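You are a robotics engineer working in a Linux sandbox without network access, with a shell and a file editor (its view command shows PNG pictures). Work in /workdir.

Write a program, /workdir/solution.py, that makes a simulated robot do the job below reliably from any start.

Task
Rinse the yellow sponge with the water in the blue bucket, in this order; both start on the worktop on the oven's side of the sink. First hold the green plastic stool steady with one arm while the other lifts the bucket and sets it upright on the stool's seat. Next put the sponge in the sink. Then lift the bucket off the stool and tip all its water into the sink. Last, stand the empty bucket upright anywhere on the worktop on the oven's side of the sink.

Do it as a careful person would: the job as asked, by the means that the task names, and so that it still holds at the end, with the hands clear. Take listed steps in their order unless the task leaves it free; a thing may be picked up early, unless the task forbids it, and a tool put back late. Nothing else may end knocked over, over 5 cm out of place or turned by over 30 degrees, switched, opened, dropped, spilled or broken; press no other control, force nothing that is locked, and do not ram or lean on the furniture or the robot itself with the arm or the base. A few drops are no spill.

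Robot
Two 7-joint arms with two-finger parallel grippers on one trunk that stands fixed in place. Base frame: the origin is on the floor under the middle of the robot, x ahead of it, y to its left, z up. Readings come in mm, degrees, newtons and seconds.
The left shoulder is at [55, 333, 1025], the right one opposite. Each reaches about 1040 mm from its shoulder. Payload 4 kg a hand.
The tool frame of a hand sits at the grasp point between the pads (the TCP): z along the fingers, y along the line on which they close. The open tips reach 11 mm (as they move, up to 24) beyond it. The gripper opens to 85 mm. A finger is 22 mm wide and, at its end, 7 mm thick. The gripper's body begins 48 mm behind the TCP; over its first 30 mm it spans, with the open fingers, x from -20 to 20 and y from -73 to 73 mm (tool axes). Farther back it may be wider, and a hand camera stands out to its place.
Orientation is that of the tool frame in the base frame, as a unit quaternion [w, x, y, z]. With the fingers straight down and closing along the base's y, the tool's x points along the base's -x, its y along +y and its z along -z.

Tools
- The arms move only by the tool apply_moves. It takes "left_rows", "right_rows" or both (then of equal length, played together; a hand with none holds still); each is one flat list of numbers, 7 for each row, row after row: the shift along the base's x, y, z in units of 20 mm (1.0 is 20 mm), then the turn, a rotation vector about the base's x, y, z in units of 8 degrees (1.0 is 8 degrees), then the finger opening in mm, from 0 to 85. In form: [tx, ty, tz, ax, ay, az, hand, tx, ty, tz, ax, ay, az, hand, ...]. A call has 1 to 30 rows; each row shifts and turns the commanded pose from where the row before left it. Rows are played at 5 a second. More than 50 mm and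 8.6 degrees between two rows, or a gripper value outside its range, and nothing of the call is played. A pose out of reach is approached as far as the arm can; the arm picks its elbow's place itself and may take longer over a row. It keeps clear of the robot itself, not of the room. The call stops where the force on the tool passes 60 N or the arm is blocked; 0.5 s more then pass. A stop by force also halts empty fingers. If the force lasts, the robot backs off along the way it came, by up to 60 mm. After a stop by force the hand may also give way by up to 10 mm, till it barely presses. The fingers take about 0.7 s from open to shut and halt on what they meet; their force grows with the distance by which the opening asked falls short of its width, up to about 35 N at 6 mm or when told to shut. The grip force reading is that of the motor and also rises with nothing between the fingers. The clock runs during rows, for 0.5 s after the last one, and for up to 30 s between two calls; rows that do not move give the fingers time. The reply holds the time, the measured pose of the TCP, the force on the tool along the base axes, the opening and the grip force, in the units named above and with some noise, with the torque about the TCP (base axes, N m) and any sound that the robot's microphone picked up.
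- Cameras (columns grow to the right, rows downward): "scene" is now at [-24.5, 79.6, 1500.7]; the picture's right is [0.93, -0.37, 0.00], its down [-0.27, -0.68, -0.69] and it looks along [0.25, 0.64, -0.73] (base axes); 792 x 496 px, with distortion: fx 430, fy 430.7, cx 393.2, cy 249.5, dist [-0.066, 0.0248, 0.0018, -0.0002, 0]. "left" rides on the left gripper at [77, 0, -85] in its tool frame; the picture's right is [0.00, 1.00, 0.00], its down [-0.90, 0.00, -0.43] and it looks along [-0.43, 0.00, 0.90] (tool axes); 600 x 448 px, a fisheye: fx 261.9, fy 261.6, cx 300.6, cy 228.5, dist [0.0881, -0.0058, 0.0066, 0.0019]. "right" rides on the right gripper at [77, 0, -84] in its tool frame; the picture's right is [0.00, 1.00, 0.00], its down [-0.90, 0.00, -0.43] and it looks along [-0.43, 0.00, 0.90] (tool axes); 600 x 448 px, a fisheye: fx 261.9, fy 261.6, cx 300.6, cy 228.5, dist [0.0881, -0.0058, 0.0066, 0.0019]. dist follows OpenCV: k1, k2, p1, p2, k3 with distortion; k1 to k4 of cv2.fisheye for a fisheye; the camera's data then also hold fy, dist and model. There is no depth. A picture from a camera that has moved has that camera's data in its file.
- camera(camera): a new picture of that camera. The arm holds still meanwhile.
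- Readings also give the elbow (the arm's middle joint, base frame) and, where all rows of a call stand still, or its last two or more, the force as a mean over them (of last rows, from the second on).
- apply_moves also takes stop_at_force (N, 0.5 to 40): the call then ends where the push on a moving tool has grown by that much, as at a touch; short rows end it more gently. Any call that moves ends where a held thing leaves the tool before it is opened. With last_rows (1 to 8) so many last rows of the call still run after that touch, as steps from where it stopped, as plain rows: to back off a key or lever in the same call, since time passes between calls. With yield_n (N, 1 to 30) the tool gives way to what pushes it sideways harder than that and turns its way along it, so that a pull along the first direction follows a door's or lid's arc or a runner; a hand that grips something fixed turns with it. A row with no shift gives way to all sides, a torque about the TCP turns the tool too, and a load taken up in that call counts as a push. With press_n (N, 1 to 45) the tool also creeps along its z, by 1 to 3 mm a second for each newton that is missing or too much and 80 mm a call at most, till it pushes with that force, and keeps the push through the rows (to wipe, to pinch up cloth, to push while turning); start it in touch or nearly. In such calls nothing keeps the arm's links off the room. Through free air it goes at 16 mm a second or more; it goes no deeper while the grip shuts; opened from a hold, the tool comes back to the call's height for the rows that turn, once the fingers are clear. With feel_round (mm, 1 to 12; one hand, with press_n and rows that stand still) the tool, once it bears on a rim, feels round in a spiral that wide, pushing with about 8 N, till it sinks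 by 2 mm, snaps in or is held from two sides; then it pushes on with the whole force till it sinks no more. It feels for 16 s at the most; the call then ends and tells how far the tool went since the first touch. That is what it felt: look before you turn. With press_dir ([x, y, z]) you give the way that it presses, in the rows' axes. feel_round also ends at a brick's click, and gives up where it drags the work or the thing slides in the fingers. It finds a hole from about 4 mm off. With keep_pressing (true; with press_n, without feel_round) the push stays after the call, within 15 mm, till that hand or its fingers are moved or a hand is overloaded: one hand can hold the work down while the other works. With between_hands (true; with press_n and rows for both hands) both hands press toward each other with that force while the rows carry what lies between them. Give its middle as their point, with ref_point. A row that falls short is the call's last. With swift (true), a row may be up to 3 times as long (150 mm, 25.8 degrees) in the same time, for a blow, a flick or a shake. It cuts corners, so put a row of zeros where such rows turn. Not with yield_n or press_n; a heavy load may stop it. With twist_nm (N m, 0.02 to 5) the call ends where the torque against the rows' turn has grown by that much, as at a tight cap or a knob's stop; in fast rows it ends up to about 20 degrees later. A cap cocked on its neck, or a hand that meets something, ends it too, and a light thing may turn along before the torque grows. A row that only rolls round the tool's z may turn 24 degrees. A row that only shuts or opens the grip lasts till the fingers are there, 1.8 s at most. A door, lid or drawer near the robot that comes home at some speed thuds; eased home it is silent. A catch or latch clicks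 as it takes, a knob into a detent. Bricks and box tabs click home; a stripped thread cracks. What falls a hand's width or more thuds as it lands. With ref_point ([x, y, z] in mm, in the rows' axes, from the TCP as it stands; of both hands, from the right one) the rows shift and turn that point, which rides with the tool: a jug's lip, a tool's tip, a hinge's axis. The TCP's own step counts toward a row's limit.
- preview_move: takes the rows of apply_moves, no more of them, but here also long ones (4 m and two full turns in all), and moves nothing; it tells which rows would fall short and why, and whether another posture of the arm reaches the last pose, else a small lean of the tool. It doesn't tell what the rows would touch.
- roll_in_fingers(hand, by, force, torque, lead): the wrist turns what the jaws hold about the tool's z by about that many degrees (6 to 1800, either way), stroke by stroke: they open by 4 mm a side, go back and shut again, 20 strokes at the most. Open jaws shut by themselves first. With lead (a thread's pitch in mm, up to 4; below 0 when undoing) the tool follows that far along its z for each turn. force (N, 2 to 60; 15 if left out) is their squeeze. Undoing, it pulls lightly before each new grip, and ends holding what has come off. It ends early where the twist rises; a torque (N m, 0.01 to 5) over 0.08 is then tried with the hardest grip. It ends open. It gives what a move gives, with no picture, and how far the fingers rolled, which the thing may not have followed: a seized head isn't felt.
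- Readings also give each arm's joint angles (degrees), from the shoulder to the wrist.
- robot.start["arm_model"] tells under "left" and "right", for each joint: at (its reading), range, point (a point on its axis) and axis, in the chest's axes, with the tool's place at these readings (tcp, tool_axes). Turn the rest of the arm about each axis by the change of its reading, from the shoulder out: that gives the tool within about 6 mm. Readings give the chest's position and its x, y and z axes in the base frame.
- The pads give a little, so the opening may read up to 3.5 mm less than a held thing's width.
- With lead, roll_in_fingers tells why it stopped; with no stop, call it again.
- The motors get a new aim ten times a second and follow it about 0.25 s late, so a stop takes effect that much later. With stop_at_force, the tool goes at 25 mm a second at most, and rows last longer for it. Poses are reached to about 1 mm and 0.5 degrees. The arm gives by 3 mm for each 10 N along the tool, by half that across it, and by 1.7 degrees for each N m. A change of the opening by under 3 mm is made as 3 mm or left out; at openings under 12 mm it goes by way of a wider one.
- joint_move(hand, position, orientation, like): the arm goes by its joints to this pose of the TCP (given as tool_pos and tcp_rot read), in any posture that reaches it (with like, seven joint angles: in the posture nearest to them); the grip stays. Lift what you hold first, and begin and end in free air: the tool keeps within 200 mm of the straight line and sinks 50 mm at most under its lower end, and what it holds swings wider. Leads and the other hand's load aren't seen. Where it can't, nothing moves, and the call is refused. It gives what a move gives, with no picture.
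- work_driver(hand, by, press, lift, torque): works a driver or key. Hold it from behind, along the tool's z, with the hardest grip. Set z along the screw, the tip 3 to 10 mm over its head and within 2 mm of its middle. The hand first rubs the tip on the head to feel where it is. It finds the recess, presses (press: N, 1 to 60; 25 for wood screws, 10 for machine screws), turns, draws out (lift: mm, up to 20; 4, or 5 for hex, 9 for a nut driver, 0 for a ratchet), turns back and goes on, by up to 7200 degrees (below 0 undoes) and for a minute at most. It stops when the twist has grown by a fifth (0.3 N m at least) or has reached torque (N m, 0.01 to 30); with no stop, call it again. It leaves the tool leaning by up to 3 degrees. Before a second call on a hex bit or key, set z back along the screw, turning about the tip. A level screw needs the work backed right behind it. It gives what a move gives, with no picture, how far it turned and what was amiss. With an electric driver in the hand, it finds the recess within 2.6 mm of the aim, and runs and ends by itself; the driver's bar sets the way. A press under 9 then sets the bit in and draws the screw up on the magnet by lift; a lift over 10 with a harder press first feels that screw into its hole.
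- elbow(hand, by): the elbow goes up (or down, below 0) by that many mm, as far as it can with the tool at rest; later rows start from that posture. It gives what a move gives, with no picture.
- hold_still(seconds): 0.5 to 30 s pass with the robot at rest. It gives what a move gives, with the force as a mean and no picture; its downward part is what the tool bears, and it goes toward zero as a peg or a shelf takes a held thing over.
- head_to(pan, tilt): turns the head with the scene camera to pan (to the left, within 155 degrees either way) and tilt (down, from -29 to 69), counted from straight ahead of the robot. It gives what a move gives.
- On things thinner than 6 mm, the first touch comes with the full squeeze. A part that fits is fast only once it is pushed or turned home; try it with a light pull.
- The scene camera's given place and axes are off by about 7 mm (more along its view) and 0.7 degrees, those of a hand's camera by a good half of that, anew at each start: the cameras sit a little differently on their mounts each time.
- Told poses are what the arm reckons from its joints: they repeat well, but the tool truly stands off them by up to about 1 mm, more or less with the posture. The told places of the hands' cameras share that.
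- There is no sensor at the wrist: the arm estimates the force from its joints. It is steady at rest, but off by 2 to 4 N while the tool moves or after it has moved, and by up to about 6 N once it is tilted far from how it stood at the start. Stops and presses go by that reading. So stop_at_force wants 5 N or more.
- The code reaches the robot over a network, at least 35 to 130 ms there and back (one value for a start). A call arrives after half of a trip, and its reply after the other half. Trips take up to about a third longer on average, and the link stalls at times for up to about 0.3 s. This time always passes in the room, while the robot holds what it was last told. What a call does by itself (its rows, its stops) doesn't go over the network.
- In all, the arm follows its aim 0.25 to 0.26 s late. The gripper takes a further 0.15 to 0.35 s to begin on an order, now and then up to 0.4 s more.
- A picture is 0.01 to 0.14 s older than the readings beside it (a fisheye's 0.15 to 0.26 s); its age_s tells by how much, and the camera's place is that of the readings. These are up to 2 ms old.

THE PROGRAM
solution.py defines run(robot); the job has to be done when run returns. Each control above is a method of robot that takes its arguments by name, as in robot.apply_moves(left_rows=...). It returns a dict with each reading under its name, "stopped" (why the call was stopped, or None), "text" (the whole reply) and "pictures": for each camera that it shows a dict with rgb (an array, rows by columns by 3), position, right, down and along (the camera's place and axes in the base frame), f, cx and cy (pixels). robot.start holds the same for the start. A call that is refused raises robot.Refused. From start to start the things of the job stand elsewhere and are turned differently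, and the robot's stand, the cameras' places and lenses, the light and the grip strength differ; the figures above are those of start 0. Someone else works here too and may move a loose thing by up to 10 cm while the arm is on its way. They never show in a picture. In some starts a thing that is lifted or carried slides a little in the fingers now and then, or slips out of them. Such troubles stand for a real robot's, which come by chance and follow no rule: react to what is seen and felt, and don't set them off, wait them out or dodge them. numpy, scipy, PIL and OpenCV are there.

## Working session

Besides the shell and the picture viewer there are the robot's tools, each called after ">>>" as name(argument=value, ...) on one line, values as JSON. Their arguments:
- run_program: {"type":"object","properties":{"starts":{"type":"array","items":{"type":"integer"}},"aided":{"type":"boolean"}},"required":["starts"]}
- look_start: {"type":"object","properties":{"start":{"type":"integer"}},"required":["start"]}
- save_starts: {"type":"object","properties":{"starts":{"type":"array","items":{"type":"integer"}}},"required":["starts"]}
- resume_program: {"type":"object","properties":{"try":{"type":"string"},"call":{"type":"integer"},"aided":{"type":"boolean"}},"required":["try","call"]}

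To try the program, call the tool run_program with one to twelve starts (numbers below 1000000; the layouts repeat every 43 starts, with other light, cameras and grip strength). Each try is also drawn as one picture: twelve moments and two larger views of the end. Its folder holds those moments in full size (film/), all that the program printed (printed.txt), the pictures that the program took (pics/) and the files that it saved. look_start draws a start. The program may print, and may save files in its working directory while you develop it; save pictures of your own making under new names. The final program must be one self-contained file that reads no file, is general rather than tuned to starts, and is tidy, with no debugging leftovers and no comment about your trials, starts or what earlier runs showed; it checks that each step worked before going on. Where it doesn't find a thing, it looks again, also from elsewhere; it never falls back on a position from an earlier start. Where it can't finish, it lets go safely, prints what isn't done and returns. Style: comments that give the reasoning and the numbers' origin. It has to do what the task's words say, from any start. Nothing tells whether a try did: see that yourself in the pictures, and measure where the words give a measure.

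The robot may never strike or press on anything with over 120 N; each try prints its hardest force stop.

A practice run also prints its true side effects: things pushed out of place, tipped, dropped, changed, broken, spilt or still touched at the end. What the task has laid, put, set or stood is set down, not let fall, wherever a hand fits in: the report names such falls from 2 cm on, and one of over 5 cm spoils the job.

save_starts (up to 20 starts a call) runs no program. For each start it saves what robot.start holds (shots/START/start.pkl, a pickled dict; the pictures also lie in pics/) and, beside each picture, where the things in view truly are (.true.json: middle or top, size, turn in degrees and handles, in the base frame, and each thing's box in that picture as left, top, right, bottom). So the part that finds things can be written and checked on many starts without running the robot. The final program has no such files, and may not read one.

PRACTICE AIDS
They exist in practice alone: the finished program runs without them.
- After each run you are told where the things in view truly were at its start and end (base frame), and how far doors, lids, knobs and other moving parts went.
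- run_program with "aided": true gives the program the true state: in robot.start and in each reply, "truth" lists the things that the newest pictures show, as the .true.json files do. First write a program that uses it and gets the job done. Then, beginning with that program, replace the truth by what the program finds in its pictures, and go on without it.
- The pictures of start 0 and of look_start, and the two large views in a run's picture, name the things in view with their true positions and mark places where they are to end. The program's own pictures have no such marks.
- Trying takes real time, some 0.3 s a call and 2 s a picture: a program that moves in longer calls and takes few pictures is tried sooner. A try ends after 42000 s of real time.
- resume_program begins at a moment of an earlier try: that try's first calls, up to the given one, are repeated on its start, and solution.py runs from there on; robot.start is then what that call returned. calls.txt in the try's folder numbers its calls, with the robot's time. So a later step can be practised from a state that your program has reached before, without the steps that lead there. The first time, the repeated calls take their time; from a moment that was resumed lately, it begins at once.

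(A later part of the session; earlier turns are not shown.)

```bash
cd /workdir && grep -n "" runs/030_start57/log.txt | sed -n 30,75p | cut -c1-170; echo; grep -A14 "reach 3 7" runs/021_start74/log.txt | cut -c1-190; grep -A14 "reach 3 7" runs/023_start54/log.txt | tail -15 | cut -c1-190
```

```text
30:IN ==== lean 18 depth 25 tilt 30
31:  81.4 #38  reach 1 14 free off [0, 0, 0] F [-1.1, -1.9, 0.6] w 60.5 q [54, 15, 142, 100, -21, 77, 16] | b [343, 601, 1042] y3 t0 st [482, 108] 128 sp [323, 1027, 926]
32:  83.5 #39  grip 0 F [-2.3, -1.2, 0.7] w 8.0 q [54, 15, 142, 100, -22, 77, 17] | b [343, 601, 1042] y3 t0 st [482, 108] 128 sp [323, 1027, 926]
33:IN pinch      slide   0.2 sag   0.9 side   0.3 | tilt 0 w 8.0 g 22.6 F [-2.3, -1.3, 0.5] T [0.14, -0.65, -0.04]
34:  86.5 #41  reach 2  free off [0, 0, -1] F [-0.6, 0.9, -2.4] w 10.5 q [49, 18, 120, 86, -7, 85, -1] | b [373, 590, 1058] y1 t10 st [482, 108] 128 sp [323, 1027, 926]
35:  88.3 #42  reach 3  free off [0, -1, 0] F [-0.2, -0.1, -1.4] w 11.5 q [31, 28, 98, 70, -4, 98, -5] | b [402, 580, 1071] y0 t22 st [482, 108] 128 sp [323, 1027, 926]
36:IN rolled     slide  14.5 sag  -4.2 side   0.3 | tilt 22 w 11.5 g 22.8 F [0.2, -0.6, -2.3] T [-0.59, -0.94, -0.14]
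37:  90.7 #44  reach 4  free off [0, 1, 3] F [-0.2, 0.8, -9.4] w 8.0 q [23, 28, 94, 56, -2, 108, -2] | b [359, 599, 1106] y-2 t37 st [482, 108] 128 sp [323, 1027, 926]
38:IN lifted     slide  26.3 sag  13.3 side  -3.3 | tilt 40 w 8.0 g 23.0 F [-1.4, -1.0, -11.5] T [-0.19, -0.44, -0.3]
39:IN roll       slide  33.8 sag  19.9 side  -7.2 | tilt 46 w 7.5 g 23.0 F [-3.0, 1.7, -11.9] T [-0.36, -0.53, -0.25]
40:   carry route 2 stops, rooms min [189, 58, 44] ends [189, 61, 44] [189, 58, 48] 0s
41:  97.8 #49  weight 12.7 F [-1.1, 1.7, -12.7] w 8.0 q [20, 20, 75, 57, 8, 108, -13] | b [333, 615, 1089] y-5 t46 st [482, 108] 128 sp [323, 1027, 926]
42:  99.4 #50  reach 3 7 TOUCH off [1, -1, 38] F [-2.2, 1.8, -8.0] w 7.5 q [23, 19, 75, 60, 9, 105, -15] | b [333, 615, 1076] y-5 t46 st [482, 108] 128 sp [323, 1027, 926
43: 102.8 #51  reach 2 18 free off [-1, 0, 70] F [-1.2, 1.3, -8.6] w 8.5 q [42, -8, 72, 70, 26, 102, -33] | b [297, 625, 1078] y-2 t38 st [482, 108] 128 sp [323, 1027, 92
44: 104.0 #52  reach 1 18 TOUCH off [45, -14, 121] F [-2.4, 1.5, -6.8] w 8.8 q [40, -10, 66, 71, 28, 102, -36] | b [294, 626, 1078] y-2 t37 st [482, 108] 128 sp [323, 102
45: 105.2 #53  weight 7.5 F [-1.9, 1.3, -7.5] w 8.8 q [40, -10, 66, 71, 28, 102, -36] | b [294, 626, 1078] y-2 t37 st [482, 108] 128 sp [323, 1027, 926]
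46: 106.4 #54  reach 1 18 TOUCH off [41, -12, 120] F [-1.2, 1.4, -8.2] w 8.8 q [38, -12, 63, 72, 30, 102, -37] | b [291, 627, 1078] y-2 t37 st [482, 108] 128 sp [323, 102
47: 107.6 #55  weight 7.8 F [-1.1, 0.6, -7.8] w 8.8 q [38, -12, 63, 72, 30, 102, -37] | b [291, 627, 1078] y-2 t37 st [482, 108] 128 sp [323, 1027, 926]
48: 108.8 #56  reach 1 18 TOUCH off [37, -12, 120] F [-0.9, 0.3, -8.6] w 8.8 q [37, -13, 61, 73, 30, 102, -38] | b [289, 627, 1078] y-1 t37 st [482, 108] 128 sp [323, 102
49: 109.9 #57  weight 9.9 F [-0.3, 0.5, -9.9] w 8.8 q [37, -13, 61, 73, 30, 102, -38] | b [289, 627, 1078] y-1 t37 st [482, 108] 128 sp [323, 1027, 926]
50: 111.1 #58  reach 1 18 TOUCH off [33, -11, 120] F [-1.5, 0.2, -6.3] w 8.8 q [35, -15, 58, 74, 31, 101, -39] | b [287, 628, 1078] y-1 t36 st [482, 108] 128 sp [323, 102
51: 112.3 #59  weight 6.9 F [-1.3, 0.1, -6.9] w 8.8 q [35, -15, 58, 74, 31, 101, -39] | b [287, 628, 1078] y-1 t36 st [482, 108] 128 sp [323, 1027, 926]
52: 113.5 #60  reach 1 18 TOUCH off [28, -9, 119] F [-2.5, -0.4, -5.7] w 8.8 q [34, -16, 56, 74, 31, 101, -39] | b [284, 630, 1078] y-1 t35 st [482, 108] 128 sp [323, 102
53: 114.7 #61  weight 6.3 F [-2.7, -0.2, -6.3] w 8.8 q [34, -16, 56, 74, 31, 101, -40] | b [284, 629, 1078] y-1 t35 st [482, 108] 128 sp [323, 1027, 926]
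54: 115.9 #62  reach 1 18 TOUCH off [24, -7, 119] F [-2.0, 0.2, -8.1] w 9.2 q [33, -17, 56, 75, 31, 101, -40] | b [281, 631, 1078] y0 t35 st [482, 108] 128 sp [323, 1027,
55:IN hitch the bucket jammed or slipped out as it was rolled upright
56:IN ==== lean 33 depth 25 tilt 30
57: 130.9 #68  reach 1 14 free off [2, -1, 1] F [1.0, -1.8, 2.6] w 60.8 q [-2, -17, 73, 99, -7, 60, 33] | b [232, 701, 1042] y-25 t0 st [482, 108] 128 sp [323, 1027, 926]
58: 132.8 #69  grip 0 F [-2.0, -0.8, 1.1] w 0.0 q [-2, -17, 74, 99, -7, 60, 33] | b [231, 701, 1042] y-25 t0 st [482, 108] 128 sp [323, 1027, 926]
59:IN pinch      slide -72.2 sag  22.2 side -12.6 | tilt 0 w 0.0 g 18.9 F [-2.1, -1.0, 1.2] T [0.18, -0.1, -0.12]
60: 135.7 #71  reach 2  free off [0, 0, 0] F [-0.5, -0.1, 0.2] w 0.0 q [-21, -17, 33, 99, 12, 62, 10] | b [231, 701, 1042] y-25 t0 st [482, 108] 128 sp [323, 1027, 926]
61: 137.4 #72  reach 3  free off [0, -1, 0] F [-2.6, -0.1, 2.7] w 0.0 q [-24, -14, 5, 97, 31, 71, -13] | b [231, 701, 1042] y-25 t0 st [482, 108] 128 sp [323, 1027, 926]
62:IN rolled     slide  66.0 sag  46.4 side -15.0 | tilt 0 w 0.0 g 18.5 F [-2.3, 0.3, 1.3] T [-0.22, -0.22, -0.4]
63: 139.8 #74  reach 4  free off [0, 0, 5] F [-1.2, 2.5, 1.0] w 0.0 q [-23, -13, 5, 86, 30, 79, -8] | b [231, 701, 1042] y-25 t0 st [482, 108] 128 sp [323, 1027, 926]
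64:IN lifted     slide 148.4 sag  40.4 side -12.4 | tilt 0 w 0.0 g 18.9 F [-1.2, 2.3, 0.9] T [-0.36, -0.1, -0.48]
65:IN roll       slide 148.3 sag  40.8 side -12.1 | tilt 0 w 0.0 g 18.9 F [-3.3, 0.9, 1.4] T [-0.1, -0.32, -0.34]
66:   carry route 2 stops, rooms min [141, 58, 72] ends [141, 62, 72] [146, 58, 75] 0s
67: 148.6 #79  weight 0.4 F [-1.9, 1.1, -0.4] w 0.0 q [19, -18, 30, 87, 44, 88, -20] | b [231, 701, 1042] y-25 t0 st [482, 108] 128 sp [323, 1027, 926]
68:IN hitch the bucket slipped out
69:IN ==== lean 18 depth 25 tilt 30
70: 162.3 #84  reach 1 14 free off [0, 0, 0] F [-1.3, 0.3, 1.4] w 59.5 q [31, -24, 97, 81, 13, 79, 13] | b [231, 701, 1042] y-25 t0 st [482, 108] 128 sp [323, 1027, 926]
71: 164.3 #85  grip 0 F [-0.5, -2.5, 0.5] w 10.5 q [31, -25, 97, 81, 13, 80, 14] | b [231, 701, 1042] y-25 t0 st [482, 108] 128 sp [323, 1027, 926]
72:IN pinch      slide  -0.0 sag   1.6 side  -0.0 | tilt 0 w 10.5 g 22.0 F [-0.4, -2.6, 0.3] T [-0.39, -0.56, -0.32]
73: 167.3 #87  reach 2  free off [0, -1, -1] F [-1.9, 0.7, -2.2] w 11.5 q [21, -7, 84, 82, 12, 80, 10] | b [264, 680, 1064] y-22 t15 st [482, 108] 128 sp [323, 1027, 926]
74: 169.0 #88  reach 3  free off [0, 1, 1] F [-3.2, 1.6, 0.0] w 11.5 q [18, -1, 61, 80, 27, 87, -7] | b [299, 657, 1076] y-23 t30 st [482, 108] 128 sp [323, 1027, 926]
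75:IN rolled     slide  -1.0 sag  -1.1 side  -1.8 | tilt 29 w 11.5 g 20.3 F [-2.7, 1.0, 0.1] T [-0.72, -0.59, -0.25]

 159.3 #75  reach 3 7 TOUCH off [0, 0, 27] F [0.1, 1.4, -6.0] w 7.6 q [-108, 50, -33, 97, -150, -72, 115] | b [41, 671, 616] y0 t44 st [-4, 624] -127 sp [879, 634, 926]
 163.8 #76  reach 2 18 free off [0, 0, 53] F [0.3, -0.5, -10.3] w 8.4 q [-133, 45, -38, 110, -148, -59, 133] | b [-11, 638, 617] y-4 t33 st [-4, 624] -127 sp [879, 634, 926]
 165.2 #77  reach 1 18 TOUCH off [63, 39, 111] F [1.6, 0.3, -5.8] w 8.0 q [-135, 45, -38, 111, -148, -58, 135] | b [-15, 636, 616] y-5 t31 st [-4, 624] -127 sp [879, 634, 926]
 166.6 #78  reach 1 18 TOUCH off [54, 36, 109] F [-1.6, -1.4, -3.6] w 8.4 q [-138, 45, -39, 111, -148, -57, 138] | b [-21, 635, 616] y-6 t29 st [-4, 624] -127 sp [879, 634, 926]
 168.0 #79  reach 1 18 TOUCH off [44, 32, 106] F [0.2, -0.7, -5.8] w 8.0 q [-140, 45, -39, 112, -147, -56, 140] | b [-26, 633, 615] y-7 t28 st [-4, 624] -127 sp [879, 634, 926]
 169.4 #80  reach 1 18 TOUCH off [34, 28, 104] F [-0.1, -1.1, -5.2] w 8.0 q [-144, 46, -40, 112, -147, -55, 142] | b [-31, 632, 614] y-7 t26 st [-4, 624] -127 sp [879, 634, 926]
 170.8 #81  reach 1 18 TOUCH off [25, 23, 100] F [0.1, -1.7, -5.6] w 8.0 q [-146, 46, -40, 112, -147, -55, 145] | b [-36, 629, 613] y-7 t24 st [-4, 624] -127 sp [879, 634, 926]
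 172.2 #82  reach 1 18 TOUCH off [16, 19, 97] F [0.4, -0.4, -6.0] w 8.0 q [-149, 47, -41, 112, -146, -54, 147] | b [-41, 628, 612] y-7 t23 st [-4, 624] -127 sp [879, 634, 926]
 174.4 #83  reach 1 18 free off [0, 0, 63] F [-0.9, 1.2, -2.3] w 8.0 q [-159, 53, -42, 112, -145, -50, 156] | b [-27, 628, 598] y-8 t10 st [-4, 624] -127 sp [879, 634, 926]
 177.0 #84  reach 1 14 TOUCH off [0, 1, 26] F [0.2, 1.2, -3.8] w 8.4 q [-157, 57, -39, 112, -142, -46, 154] | b [-7, 640, 583] y-9 t0 st [-4, 624] -127 sp [879, 634, 926]
 178.1 #85  reach 1 14 TOUCH off [0, 0, 26] F [0.0, 0.6, -4.0] w 8.4 q [-157, 57, -39, 113, -142, -46, 154] | b [-8, 639, 583] y-9 t0 st [-4, 624] -127 sp [879, 634, 926]
 181.3 #87  reach 0  free off [1, 0, 0] F [0.1, -0.2, 0.3] w 60.1 q [-161, 51, -44, 112, -146, -53, 156] | b [-8, 639, 582] y-9 t0 st [-4, 624] -127 sp [879, 634, 926]
 182.9 #88 == set_bucket_down | b [-8, 639, 582] y-9 t0 st [-4, 624] -127 sp [879, 634, 926]
 184.2 #89  reach 0  free off [0, -2, -7] F [-1.0, 0.0, -1.1] w 0.0 q [62, 109, -36, 41, -54, 30, 132] | b [-8, 639, 582] y-9 t0 st [-4, 624] -127 sp [879, 634, 926]
   #94 sight bucket hand True [-10, 639] y-148 err [-2, 0] -139 450.0 [h265 seen 464 stray 0.00 firm 130]
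--
 451.5 #200  reach 3 7 TOUCH off [0, -1, 23] F [0.5, 0.0, -2.9] w 8.0 q [-48, 7, -1, 72, -14, 63, -16] | b [476, 698, 1078] y-244 t41 st [-4, 625] -127 sp [555, 160, 756]
 456.0 #201  reach 2 18 free off [0, 0, 45] F [-0.2, 1.3, -4.6] w 8.0 q [-26, 17, -2, 58, 13, 73, -37] | b [519, 670, 1081] y-249 t27 st [-4, 625] -127 sp [555, 160, 756]
 461.2 #202  reach 1 18 free off [-1, -1, 23] F [-0.6, 1.0, -0.1] w 8.8 q [-10, 31, 1, 52, 28, 80, -45] | b [530, 655, 1044] y-254 t1 st [-4, 625] -127 sp [555, 160, 756]
 462.8 #203  reach 1 14 TOUCH off [-1, 0, 20] F [-0.4, 0.6, -0.9] w 8.8 q [-10, 30, 2, 54, 28, 77, -46] | b [529, 655, 1043] y-254 t0 st [-4, 625] -127 sp [555, 160, 756]
 466.1 #205  reach 0  free off [0, 0, 0] F [-1.6, 1.8, -1.1] w 60.1 q [-9, 35, 2, 34, 27, 92, -39] | b [529, 655, 1042] y-253 t0 st [-4, 625] -127 sp [555, 160, 756]
 467.6 #206 == set_bucket_down | b [529, 655, 1042] y-253 t0 st [-4, 625] -127 sp [555, 160, 756]
   #209 sight bucket hand True [529, 657] y-32 err [0, 2] -139 910.0 [h265 seen 405 stray 0.00 firm 150]
   kitchen [644, 178] 270.3 ('err', [1, 0])
   heading 105 lead 0.6
   #218 sight bucket hand True [531, 649] y105 err [2, -6] -1 910.0 [h265 seen 615 stray 0.00 firm 110]
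   kitchen [644, 177] 270.2 ('err', [1, -1])
   heading 105 lead 0.9
   #221 sight bucket hand True [530, 651] y105 err [1, -4] -1 910.0 [h265 seen 527 stray 0.00 firm 137]
   kitchen [644, 177] 270.2 ('err', [1, -1])
   heading 105 lead 2.8
   kitchen [852, 844] 360.6 ('err', [30, 1])
 124.4 #53 measured sponge [298, 951] y72 err [-8, -5] | b [488, 188, 582] y49 t0 st [504, 175] 81 sp [306, 956, 926]
   PLAN pour 11s left sc 11 rooms [40, 30, 40] scores [27, 21, 38] grip 6
--
 324.7 #142  reach 3 7 TOUCH off [0, -1, 30] F [-1.6, 0.4, 0.0] w 9.2 q [-83, 24, -10, 54, -40, 79, 33] | b [389, 866, 1078] y77 t38 st [505, 172] 81 sp [748, 778, 756]
 329.8 #143  reach 2 18 free off [0, 0, 59] F [-1.2, 1.2, -3.0] w 9.2 q [-68, 10, -10, 71, -25, 62, 28] | b [423, 814, 1091] y73 t24 st [505, 172] 81 sp [748, 778, 756]
 335.8 #144  reach 1 18 free off [-1, 0, 31] F [-1.6, 0.5, 0.7] w 9.2 q [-50, 4, -15, 96, 7, 35, 2] | b [442, 792, 1043] y68 t0 st [505, 172] 81 sp [748, 778, 756]
 337.3 #145  reach 1 14 TOUCH off [0, 1, 30] F [-1.4, -1.0, 0.0] w 9.2 q [-49, 3, -15, 96, 8, 34, 1] | b [443, 793, 1043] y68 t0 st [505, 172] 81 sp [748, 778, 756]
 341.6 #147  reach 0  free off [0, 0, 0] F [-0.9, 1.0, 0.2] w 59.9 q [-49, 4, -14, 83, 3, 49, 5] | b [444, 793, 1042] y68 t0 st [505, 172] 81 sp [748, 778, 756]
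 343.3 #148 == set_bucket_down | b [444, 793, 1042] y68 t0 st [505, 172] 81 sp [748, 778, 756]
   #151 sight bucket hand True [433, 790] y-57 err [-11, -3] -125 910.0 [h265 seen 775 stray 0.00 firm 226]
   kitchen [852, 845] 360.2 ('err', [30, 2])
   heading 70 lead 8.7
 348.1 #151 measured bucket [433, 790] y70 err [-11, -3] 1 | b [444, 793, 1042] y68 t0 st [505, 172] 81 sp [748, 778, 756]
Done.
```

```bash
cd /workdir
grep -h "carry route" runs/025*/log.txt | cut -c1-120; grep -c "REFUSED\|STRAYED" runs/025*/log.txt; grep -h "Hitch" runs/025*/log.txt
```

```text
   carry route 6 stops, rooms min [185, 59, 55] ends [200, 59, 71] [185, 62, 75] 0s
   carry route 4 stops, rooms min [148, 38, 44] ends [148, 58, 68] [160, 38, 75] 0s
   carry route 3 stops, rooms min [161, 38, 54] ends [161, 39, 73] [177, 59, 54] 0s
   carry route 8 stops, rooms min [155, 33, 36] ends [192, 58, 71] [165, 33, 75] 0s
   carry route 6 stops, rooms min [71, 43, 55] ends [190, 45, 55] [173, 53, 75] 0s
   carry route 4 stops, rooms min [173, 45, 54] ends [173, 53, 72] [174, 45, 54] 0s
   carry route 4 stops, rooms min [173, 41, 35] ends [186, 54, 38] [185, 62, 75] 0s
   carry route 5 stops, rooms min [124, 48, 29] ends [148, 57, 29] [124, 49, 41] 0s
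   carry route 5 stops, rooms min [164, 45, 47] ends [183, 58, 70] [202, 45, 75] 0s
   carry route 7 stops, rooms min [100, 44, 39] ends [100, 124, 62] [202, 45, 75] 0s
   carry route 6 stops, rooms min [25, 45, 1] ends [25, 107, 1] [202, 45, 75] 0s
   carry route 5 stops, rooms min [143, 45, 55] ends [146, 128, 71] [202, 45, 75] 0s
   carry route 3 stops, rooms min [188, 43, 61] ends [203, 45, 73] [188, 49, 67] 0s
   carry route 5 stops, rooms min [44, 44, 50] ends [204, 54, 67] [44, 44, 56] 0s
   carry route 5 stops, rooms min [137, 59, 54] ends [137, 59, 54] [183, 63, 75] 0s
   carry route 6 stops, rooms min [185, 59, 72] ends [185, 64, 73] [202, 59, 75] 0s
   carry route 5 stops, rooms min [135, 57, 49] ends [135, 57, 67] [173, 61, 49] 0s
   carry route 4 stops, rooms min [102, 60, 69] ends [102, 60, 69] [178, 76, 75] 0s
   carry route 3 stops, rooms min [173, 59, 70] ends [179, 78, 72] [173, 59, 75] 0s
   carry route 6 stops, rooms min [44, 49, 37] ends [63, 55, 70] [44, 49, 45] 0s
   carry route 4 stops, rooms min [76, 56, 43] ends [76, 56, 43] [207, 88, 75] 0s
   carry route 3 stops, rooms min [188, 55, 67] ends [204, 88, 73] [217, 55, 75] 0s
   carry route 7 stops, rooms min [91, 55, 69] ends [191, 55, 69] [91, 62, 75] 0s
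   carry route 6 stops, rooms min [115, 38, 67] ends [115, 60, 71] [168, 38, 75] 0s
   carry route 3 stops, rooms min [167, 39, 62] ends [167, 39, 73] [196, 59, 62] 0s
   carry route 2 stops, rooms min [260, 48, 66] ends [262, 48, 66] [264, 55, 75] 0s
   carry route 5 stops, rooms min [43, 52, 43] ends [209, 52, 45] [43, 56, 75] 0s
   carry route 5 stops, rooms min [60, 32, 47] ends [60, 32, 47] [130, 99, 75] 0s
   carry route 4 stops, rooms min [131, 55, 46] ends [131, 102, 73] [195, 55, 46] 0s
   carry route 8 stops, rooms min [180, 51, 55] ends [210, 55, 64] [196, 51, 75] 0s
   carry route 4 stops, rooms min [118, 54, 49] ends [118, 54, 49] [240, 72, 75] 0s
   carry route 3 stops, rooms min [221, 49, 52] ends [240, 74, 73] [221, 49, 52] 0s
   carry route 7 stops, rooms min [96, 42, 42] ends [201, 42, 42] [96, 58, 42] 0s
   carry route 4 stops, rooms min [123, 59, 36] ends [123, 59, 36] [198, 65, 75] 0s
   carry route 5 stops, rooms min [198, 59, 72] ends [198, 67, 72] [209, 59, 75] 0s
   carry route 4 stops, rooms min [74, 55, 52] ends [187, 55, 52] [94, 62, 67] 0s
   carry route 4 stops, rooms min [68, 45, 62] ends [68, 45, 71] [164, 67, 75] 0s
   carry route 4 stops, rooms min [165, 59, 71] ends [165, 67, 73] [186, 59, 75] 0s
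runs/025_start123/log.txt:2
runs/025_start53/log.txt:1
runs/025_start57/log.txt:0
runs/025_start59/log.txt:7
runs/025_start61/log.txt:0
runs/025_start63/log.txt:0
runs/025_start66/log.txt:0
runs/025_start67/log.txt:0
runs/025_start71/log.txt:0
runs/025_start78/log.txt:0
runs/025_start81/log.txt:2
runs/025_start85/log.txt:0
Hitch: the left arm was stopped on its way.
Hitch: the bucket was not found.
Hitch: the bucket was not found.
Hitch: the bucket was not found.
Hitch: the bucket was not found.
```

```bash
cd /workdir && cat t2.py; grep -n "REFUSED\|STRAYED\|carry route\|NOT AT\|==" runs/025_start59/log.txt | cut -c1-230
```

```text
from dev import *
import sys
def hs(H):
    if not H: return 'NO HOLD'
    h=H[0]; a,b=h.chain.strokes
    return '%s %s sc %d ease %d room %d grip %d rooms %d %d sc %d %d'%(h.arm.name,'press' if h.pressing else 'leg',h.score,h.ease,h.stroke.room,RIM_GRIPS.index(h.chain.grip),a.room,b.room,a.score,b.score)
for s in map(int,sys.argv[1:]):
    sc=true_scene(s); sc.bare_from=min(-610,sc.kitchen.to_local(sc.bucket.origin)[0]-140); t=time.time(); H=stool_holds(sc); print(s,fam(s),hs(H),'%.0fs'%(time.time()-t),flush=True)
    for k in range(2):
        if H and H[0].ease>0: break
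        d=next(easing_draws(sc),None)
        if d:
            m=d.stroke.p[3]-d.stroke.p[2]; home=sc.stool; sc.stool=Place(*(home.origin+m)[:2],home.yaw); H=stool_holds(sc); B=stool_draws(sc,home)
            print('   shift',m[:2],d.arm.name,round(d.score),B and round(B[0].score),hs(H),'%.0fs'%(time.time()-t),flush=True)
        elif not H:
            c,r=next(bucket_relays(sc)); a,b=(c.grip.standing(k.p[1],k.R[1]) for k in c.strokes); sc.bucket=Place(*b.origin[:2],sc.bucket.yaw+b.yaw-a.yaw); H=stool_holds(sc)
            print('   relay',sc.kitchen.to_local(b.origin)[:2],round(c.score),hs(H),'%.0fs'%(time.time()-t),flush=True)
        else: break
    if not H: continue
    c=H[0].chain; a,b=c.strokes; g=c.grip; t=time.time()
    P=g.standing(b.p[1],b.R[1]); P=Place(*P.origin[:2],sc.bucket.yaw+P.yaw-g.standing(a.p[1],a.R[1]).yaw)
    sc.bucket,sc.bucket_z=P,SEAT_Z; aim=sc.kitchen.origin
    for c,r in routed(sc,pour_chains(replace(sc,sponge=None)),alone=True):
        aim=stream_point(c.grip,c.strokes[1]); print('   pour',c.arm.name,'%d grip %d'%(c.score,RIM_GRIPS.index(c.grip)),[round(k.room) for k in c.strokes],[round(k.score) for k in c.strokes],'%.0fs'%(time.time()-t),sc.kitchen.to_local(aim)[:2],end=' | '); break
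    else: print('   NO POUR',end=' | ')
    if sc.sponge:
        sc.bare_from=min(sc.bare_from,sc.kitchen.to_local(sc.sponge.origin)[0]-87)
        t=time.time()
        for k in range(3):
            C=sponge_chains(sc,aim)
            if C: c=C[0]; print(c.arm.name,'sponge %d'%c.score,[round(k.room) for k in c.strokes],'miss %d'%length((c.strokes[1].p[-1]-aim)[:2]),end=' ')
            if C and C[0].score>5: break
            D=sponge_drags(sc)
            if not D: print('NO DRAG'); break
            d=D[0].stroke; m=d.p[2]-d.p[1]; print('DRAG',D[0].arm.name,round(d.room),round(d.score),m[:2],end=' '); sc.sponge=Place(*(sc.sponge.origin+m)[:2],sc.sponge.yaw)
        print('%.0fs'%(time.time()-t),end='')
    print(flush=True)
27:  79.9 #16 == hold_stool | b [413, 404, 1042] y-226 t0 st [417, -204] -111
36: 106.7 #29 == lift_bucket | b [426, 451, 1117] y-232 t36 st [414, -204] -110
37:   carry route 5 stops, rooms min [124, 48, 29] ends [148, 57, 29] [124, 49, 41] 0s
47: 138.1 #44 == set_bucket_down | b [415, -205, 582] y54 t0 st [412, -205] -109
83: 296.6 #98 == lift_bucket | b [455, -164, 659] y54 t38 st [412, -205] -109 sp [779, 279, 756]
84:   carry route 5 stops, rooms min [164, 45, 47] ends [183, 58, 70] [202, 45, 75] 0s
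85:      REFUSED joint_move it found no way there; nothing moved
86: 300.8 #99  STRAYED want [23, 47, -56, 87, 63, 32, -72] F [1.0, -1.5, -14.0] w 8.7 q [69, 36, 24, 89, 127, -28, -163] | b [453, -226, 799] y62 t36 st [412, -205] -109 sp [779, 279, 756]
87: 300.8 #99  NOT AT off [-217, -193, -299] 31.5 deg T [-0.94, 0.01, 0.02] stopped None | clock: 300.8 F [1.0, -1.5, -14.0] w 8.7 q [69, 36, 24, 89, 127, -28, -163] | b [453, -226, 799] y62 t36 st [412, -205] -109 sp [779, 279, 7
88:   carry route 7 stops, rooms min [100, 44, 39] ends [100, 124, 62] [202, 45, 75] 0s
89:      REFUSED joint_move it found no way there; nothing moved
90: 307.0 #101  STRAYED want [61, 40, 0, 93, 48, 13, -97] F [-2.6, 1.5, -14.2] w 9.5 q [90, 47, 48, 94, 109, -22, -175] | b [443, -221, 726] y81 t39 st [412, -205] -109 sp [779, 279, 756]
91: 307.0 #101  NOT AT off [-209, -185, -366] 9.9 deg T [-0.01, -0.18, 0.04] stopped None | clock: 307.0 F [-2.6, 1.5, -14.2] w 9.5 q [90, 47, 48, 94, 109, -22, -175] | b [443, -221, 726] y81 t39 st [412, -205] -109 sp [779, 279, 
92:   carry route 6 stops, rooms min [25, 45, 1] ends [25, 107, 1] [202, 45, 75] 0s
93:      REFUSED joint_move it found no way there; nothing moved
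94: 310.5 #102  STRAYED want [73, 38, 13, 98, 26, 8, -81] F [0.1, 0.3, -13.9] w 9.5 q [59, 38, -8, 96, 66, 16, -114] | b [403, -218, 723] y80 t40 st [412, -205] -109 sp [779, 279, 756]
95: 310.5 #102  NOT AT off [-245, -182, -368] 10.9 deg T [-1.18, -0.48, 0.03] stopped None | clock: 310.5 F [0.1, 0.3, -13.9] w 9.5 q [59, 38, -8, 96, 66, 16, -114] | b [403, -218, 723] y80 t40 st [412, -205] -109 sp [779, 279, 75
96:   carry route 5 stops, rooms min [143, 45, 55] ends [146, 128, 71] [202, 45, 75] 0s
110:      REFUSED joint_move it found no way there; nothing moved
114: 379.7 #133 == pour | b [651, -30, 1095] y-270 t37 st [412, -205] -109 sp [779, 279, 756]
115:   carry route 3 stops, rooms min [188, 43, 61] ends [203, 45, 73] [188, 49, 67] 0s
122: 405.5 #143 == set_bucket_down | b [579, 509, 1042] y-269 t0 st [412, -205] -109 sp [779, 279, 756]
```

```bash
cd /workdir && cp -r src v/src_ctx8 2>/dev/null; cat ed.py; cat src/65_eyes.py
```

```text
def sub(f,a,b):
    f='/workdir/src/'+f if not f.startswith('/') else f
    s=open(f).read(); assert s.count(a)==1,(f,a,s.count(a)); open(f,'w').write(s.replace(a,b))
def span(f,a,b,new):
    f='/workdir/src/'+f; s=open(f).read(); i=s.index(a); j=s.index(b,i) if b else len(s); open(f,'w').write(s[:i]+new+s[j:])


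# --- Keeping track of the things -------------------------------------------------
class Eyes:
    """Takes pictures and writes what they show into the scene."""

    def __init__(self, body):
        self.body, self.scene = body, body.scene
        pictures = body.robot.start["pictures"]
        self.casts = {camera: colour_cast(picture["rgb"]) for camera, picture in pictures.items()}
        self.shapes = {name: kind.shapes[0] for name, kind in KINDS.items()}
        self.views = [self._view(camera, picture) for camera, picture in pictures.items()]

    def _view(self, camera, picture):
        return View(picture, self.casts[camera], self.scene.robot_spheres())

    def take(self, camera):
        self.body.call("hold_still", seconds=0.5)       # a picture is up to 0.26 s older than its place
        return self._view(camera, self.body.call("camera", camera=camera)["pictures"][camera])

    def survey(self):
        """Find the kitchen, turning the head further round if need be, and what else those pictures show."""
        pan = self.body.readings["head pan, tilt"][0]
        for further in (50, -50, 100, -100, None):
            kitchen, contrast, sink_contrast = find_kitchen(self.views)
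            if contrast > 0.27 and sink_contrast > 0.15:        # the true place gives 0.3 and 0.2 or more
                break
            if further is None:
                raise Hitch("the sink was not found")
            self.body.call("head_to", pan=float(np.clip(pan + further, -150, 150)), tilt=42)
            self.views.append(self.take("scene"))
        self.scene.kitchen = kitchen
        for name in ("bucket", "stool"):
            self.sight(name, self.views) or self.scan(name)

    def sharpen_kitchen(self, view):
        """The hands' cameras are nearer and better placed than the head's, so they have the last word."""
        self.views.append(view)
        kitchen, _, sink_contrast = refine_kitchen([v for v in self.views if v.on_hand], self.scene.kitchen)
        if sink_contrast > 0.2 and kitchen.gap(self.scene.kitchen) < 40:
            self.scene.kitchen = kitchen

    def grounds(self, name):
        """Where a thing can stand, as (height, test for places, points to look at); its last known ground first."""
        kitchen, stool = self.scene.kitchen, self.scene.stool
        if name == "stool":
            return [(0.0, lambda points: (length(points[:, :2]) < 1200) & (kitchen.to_local(points)[:, 1] < -300),
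                     kitchen.to_base([[-300, -560, 0], [150, -560, 0], [-750, -650, 0]]))]
        grounds = [(WORKTOP_Z, within(kitchen, (-900, -350), (-230, 320)), kitchen.to_base([[-480, 30, 0]]))]
        if name == "sponge":
            grounds.append((SINK_FLOOR_Z, within(kitchen, -SINK_HALF, SINK_HALF), [kitchen.origin]))
        elif stool:
            grounds.append((SEAT_Z, within(stool, -2 * SEAT_HALF, 2 * SEAT_HALF), [stool.origin]))
        return sorted(grounds, key=lambda ground: ground[0] != self.scene.height(name))

    def targets(self, name):
        """Points at the height of the thing's top: where it was last seen, then where else it may be."""
        top, known = self.shapes[name].height, getattr(self.scene, name)
        others = [point + (z + top) * UP for z, _, points in self.grounds(name) for point in points]
        return ([known.origin + (self.scene.height(name) + top) * UP] if known else []) + others

    def sight(self, name, views):
        """Note a thing's place from the nearest view that surely shows it; tells whether there was one."""
        kind, known = KINDS[name], getattr(self.scene, name)
        for z, allowed, _ in self.grounds(name):
            fits = [fit for view in views if (fit := sure_fit(view, kind, z, allowed, known))]
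            if fits:
                fit = min(fits, key=lambda fit: length(fit.view.position - fit.place.origin - z * UP))
                self.scene.put(name, like_turned(fit.place, known, kind.period), z)
                self.shapes[name] = fit.shape
                self.scene.sponge_size = self.shapes["sponge"].box
                return True
        return False

    def scan(self, name):
        """Look for a thing with the head."""
        for target in self.targets(name):
            self.body.face(target)
            if self.sight(name, [self.take("scene")]):
                return True
        return False

    def look_closely(self, name, target, arms, earlier=(), reserved=None):
        """A picture of the target from above by one of these arms, from another side than the earlier ones."""
        for arm in arms:
            for q in viewpoints(replace(self.scene, reserved=reserved), arm, name, target, earlier)[:6]:
                if self.body.travel_empty(arm, q):
                    return self.take(arm.name)
        return None

    def measure(self, name):
        """Find a thing and measure its place from close by; of the bucket, also the way its bail lies."""
        views, spouts, lost = [], [], 0
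        if getattr(self.scene, name) is None:
            self.scan(name)
        for look in range(7):
            targets = self.targets(name)
            target = targets[max(lost - 1, 0) % len(targets)]
            view = self.look_closely(name, target, nearest_arms(target)[::-1 if look == 3 else 1], views)
            views += [view] if view else []
            if not (view and self.sight(name, [view])):
                if spouts:      # the place is measured; this view was only to settle the heading
                    return
                lost = 0 if self.scan(name) else lost + 1
                continue
            found = self.targets(name)[0]
            if length(found - target) > 130:        # it lay at the picture's edge, where the errors are larger
                continue
            if self.scene.height(name) == WORKTOP_Z:
                self.sharpen_kitchen(view)
                # Where it stands, and 40 mm round it, nothing else does.
                edge = self.scene.kitchen.to_local(found)[0] - min(self.shapes[name].size, BASE_RADIUS) - 40
                self.scene.bare_from = min(self.scene.bare_from, edge)
            if name != "bucket":
                return
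            spouts.append(spout_evidence(view, found - BUCKET_HEIGHT * UP))
            heading, lead = likeliest_heading(sum(spouts))
            self.scene.bucket = Place(*found[:2], heading)
            if lead > 2.5 or len(spouts) == 3:      # a spout in plain view leads by 3.5 or more
                return
        raise Hitch(f"the {name} was not found")

    def recheck(self, name, view):
        """The thing's place in a view taken just before the hand takes hold, or None.

        That close only a part of it shows, which is enough to tell whether it has moved.
        """
        kind, known = KINDS[name], getattr(self.scene, name)
        z, allowed, _ = self.grounds(name)[0]
        fit = find_standing(view, kind, self.shapes[name], z, allowed, known)
        if fit is None or fit.seen < 0.4 * kind.sure_edge or fit.stray > 0.3:
            return None
        return like_turned(fit.place, known, kind.period)

    def sponge_share(self, arm):
        """How much of the hand's picture the sponge fills."""
        return np.mean(KINDS["sponge"].colour(self.take(arm.name)) > 0)


def like_turned(place, known, period):
    """Of the headings in which a thing looks the same, take that nearest to the known one."""
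    if known is None:
        return place
    return Place(*place.origin[:2], known.yaw + (wrap(place.yaw - known.yaw, period) if period else 0))
```

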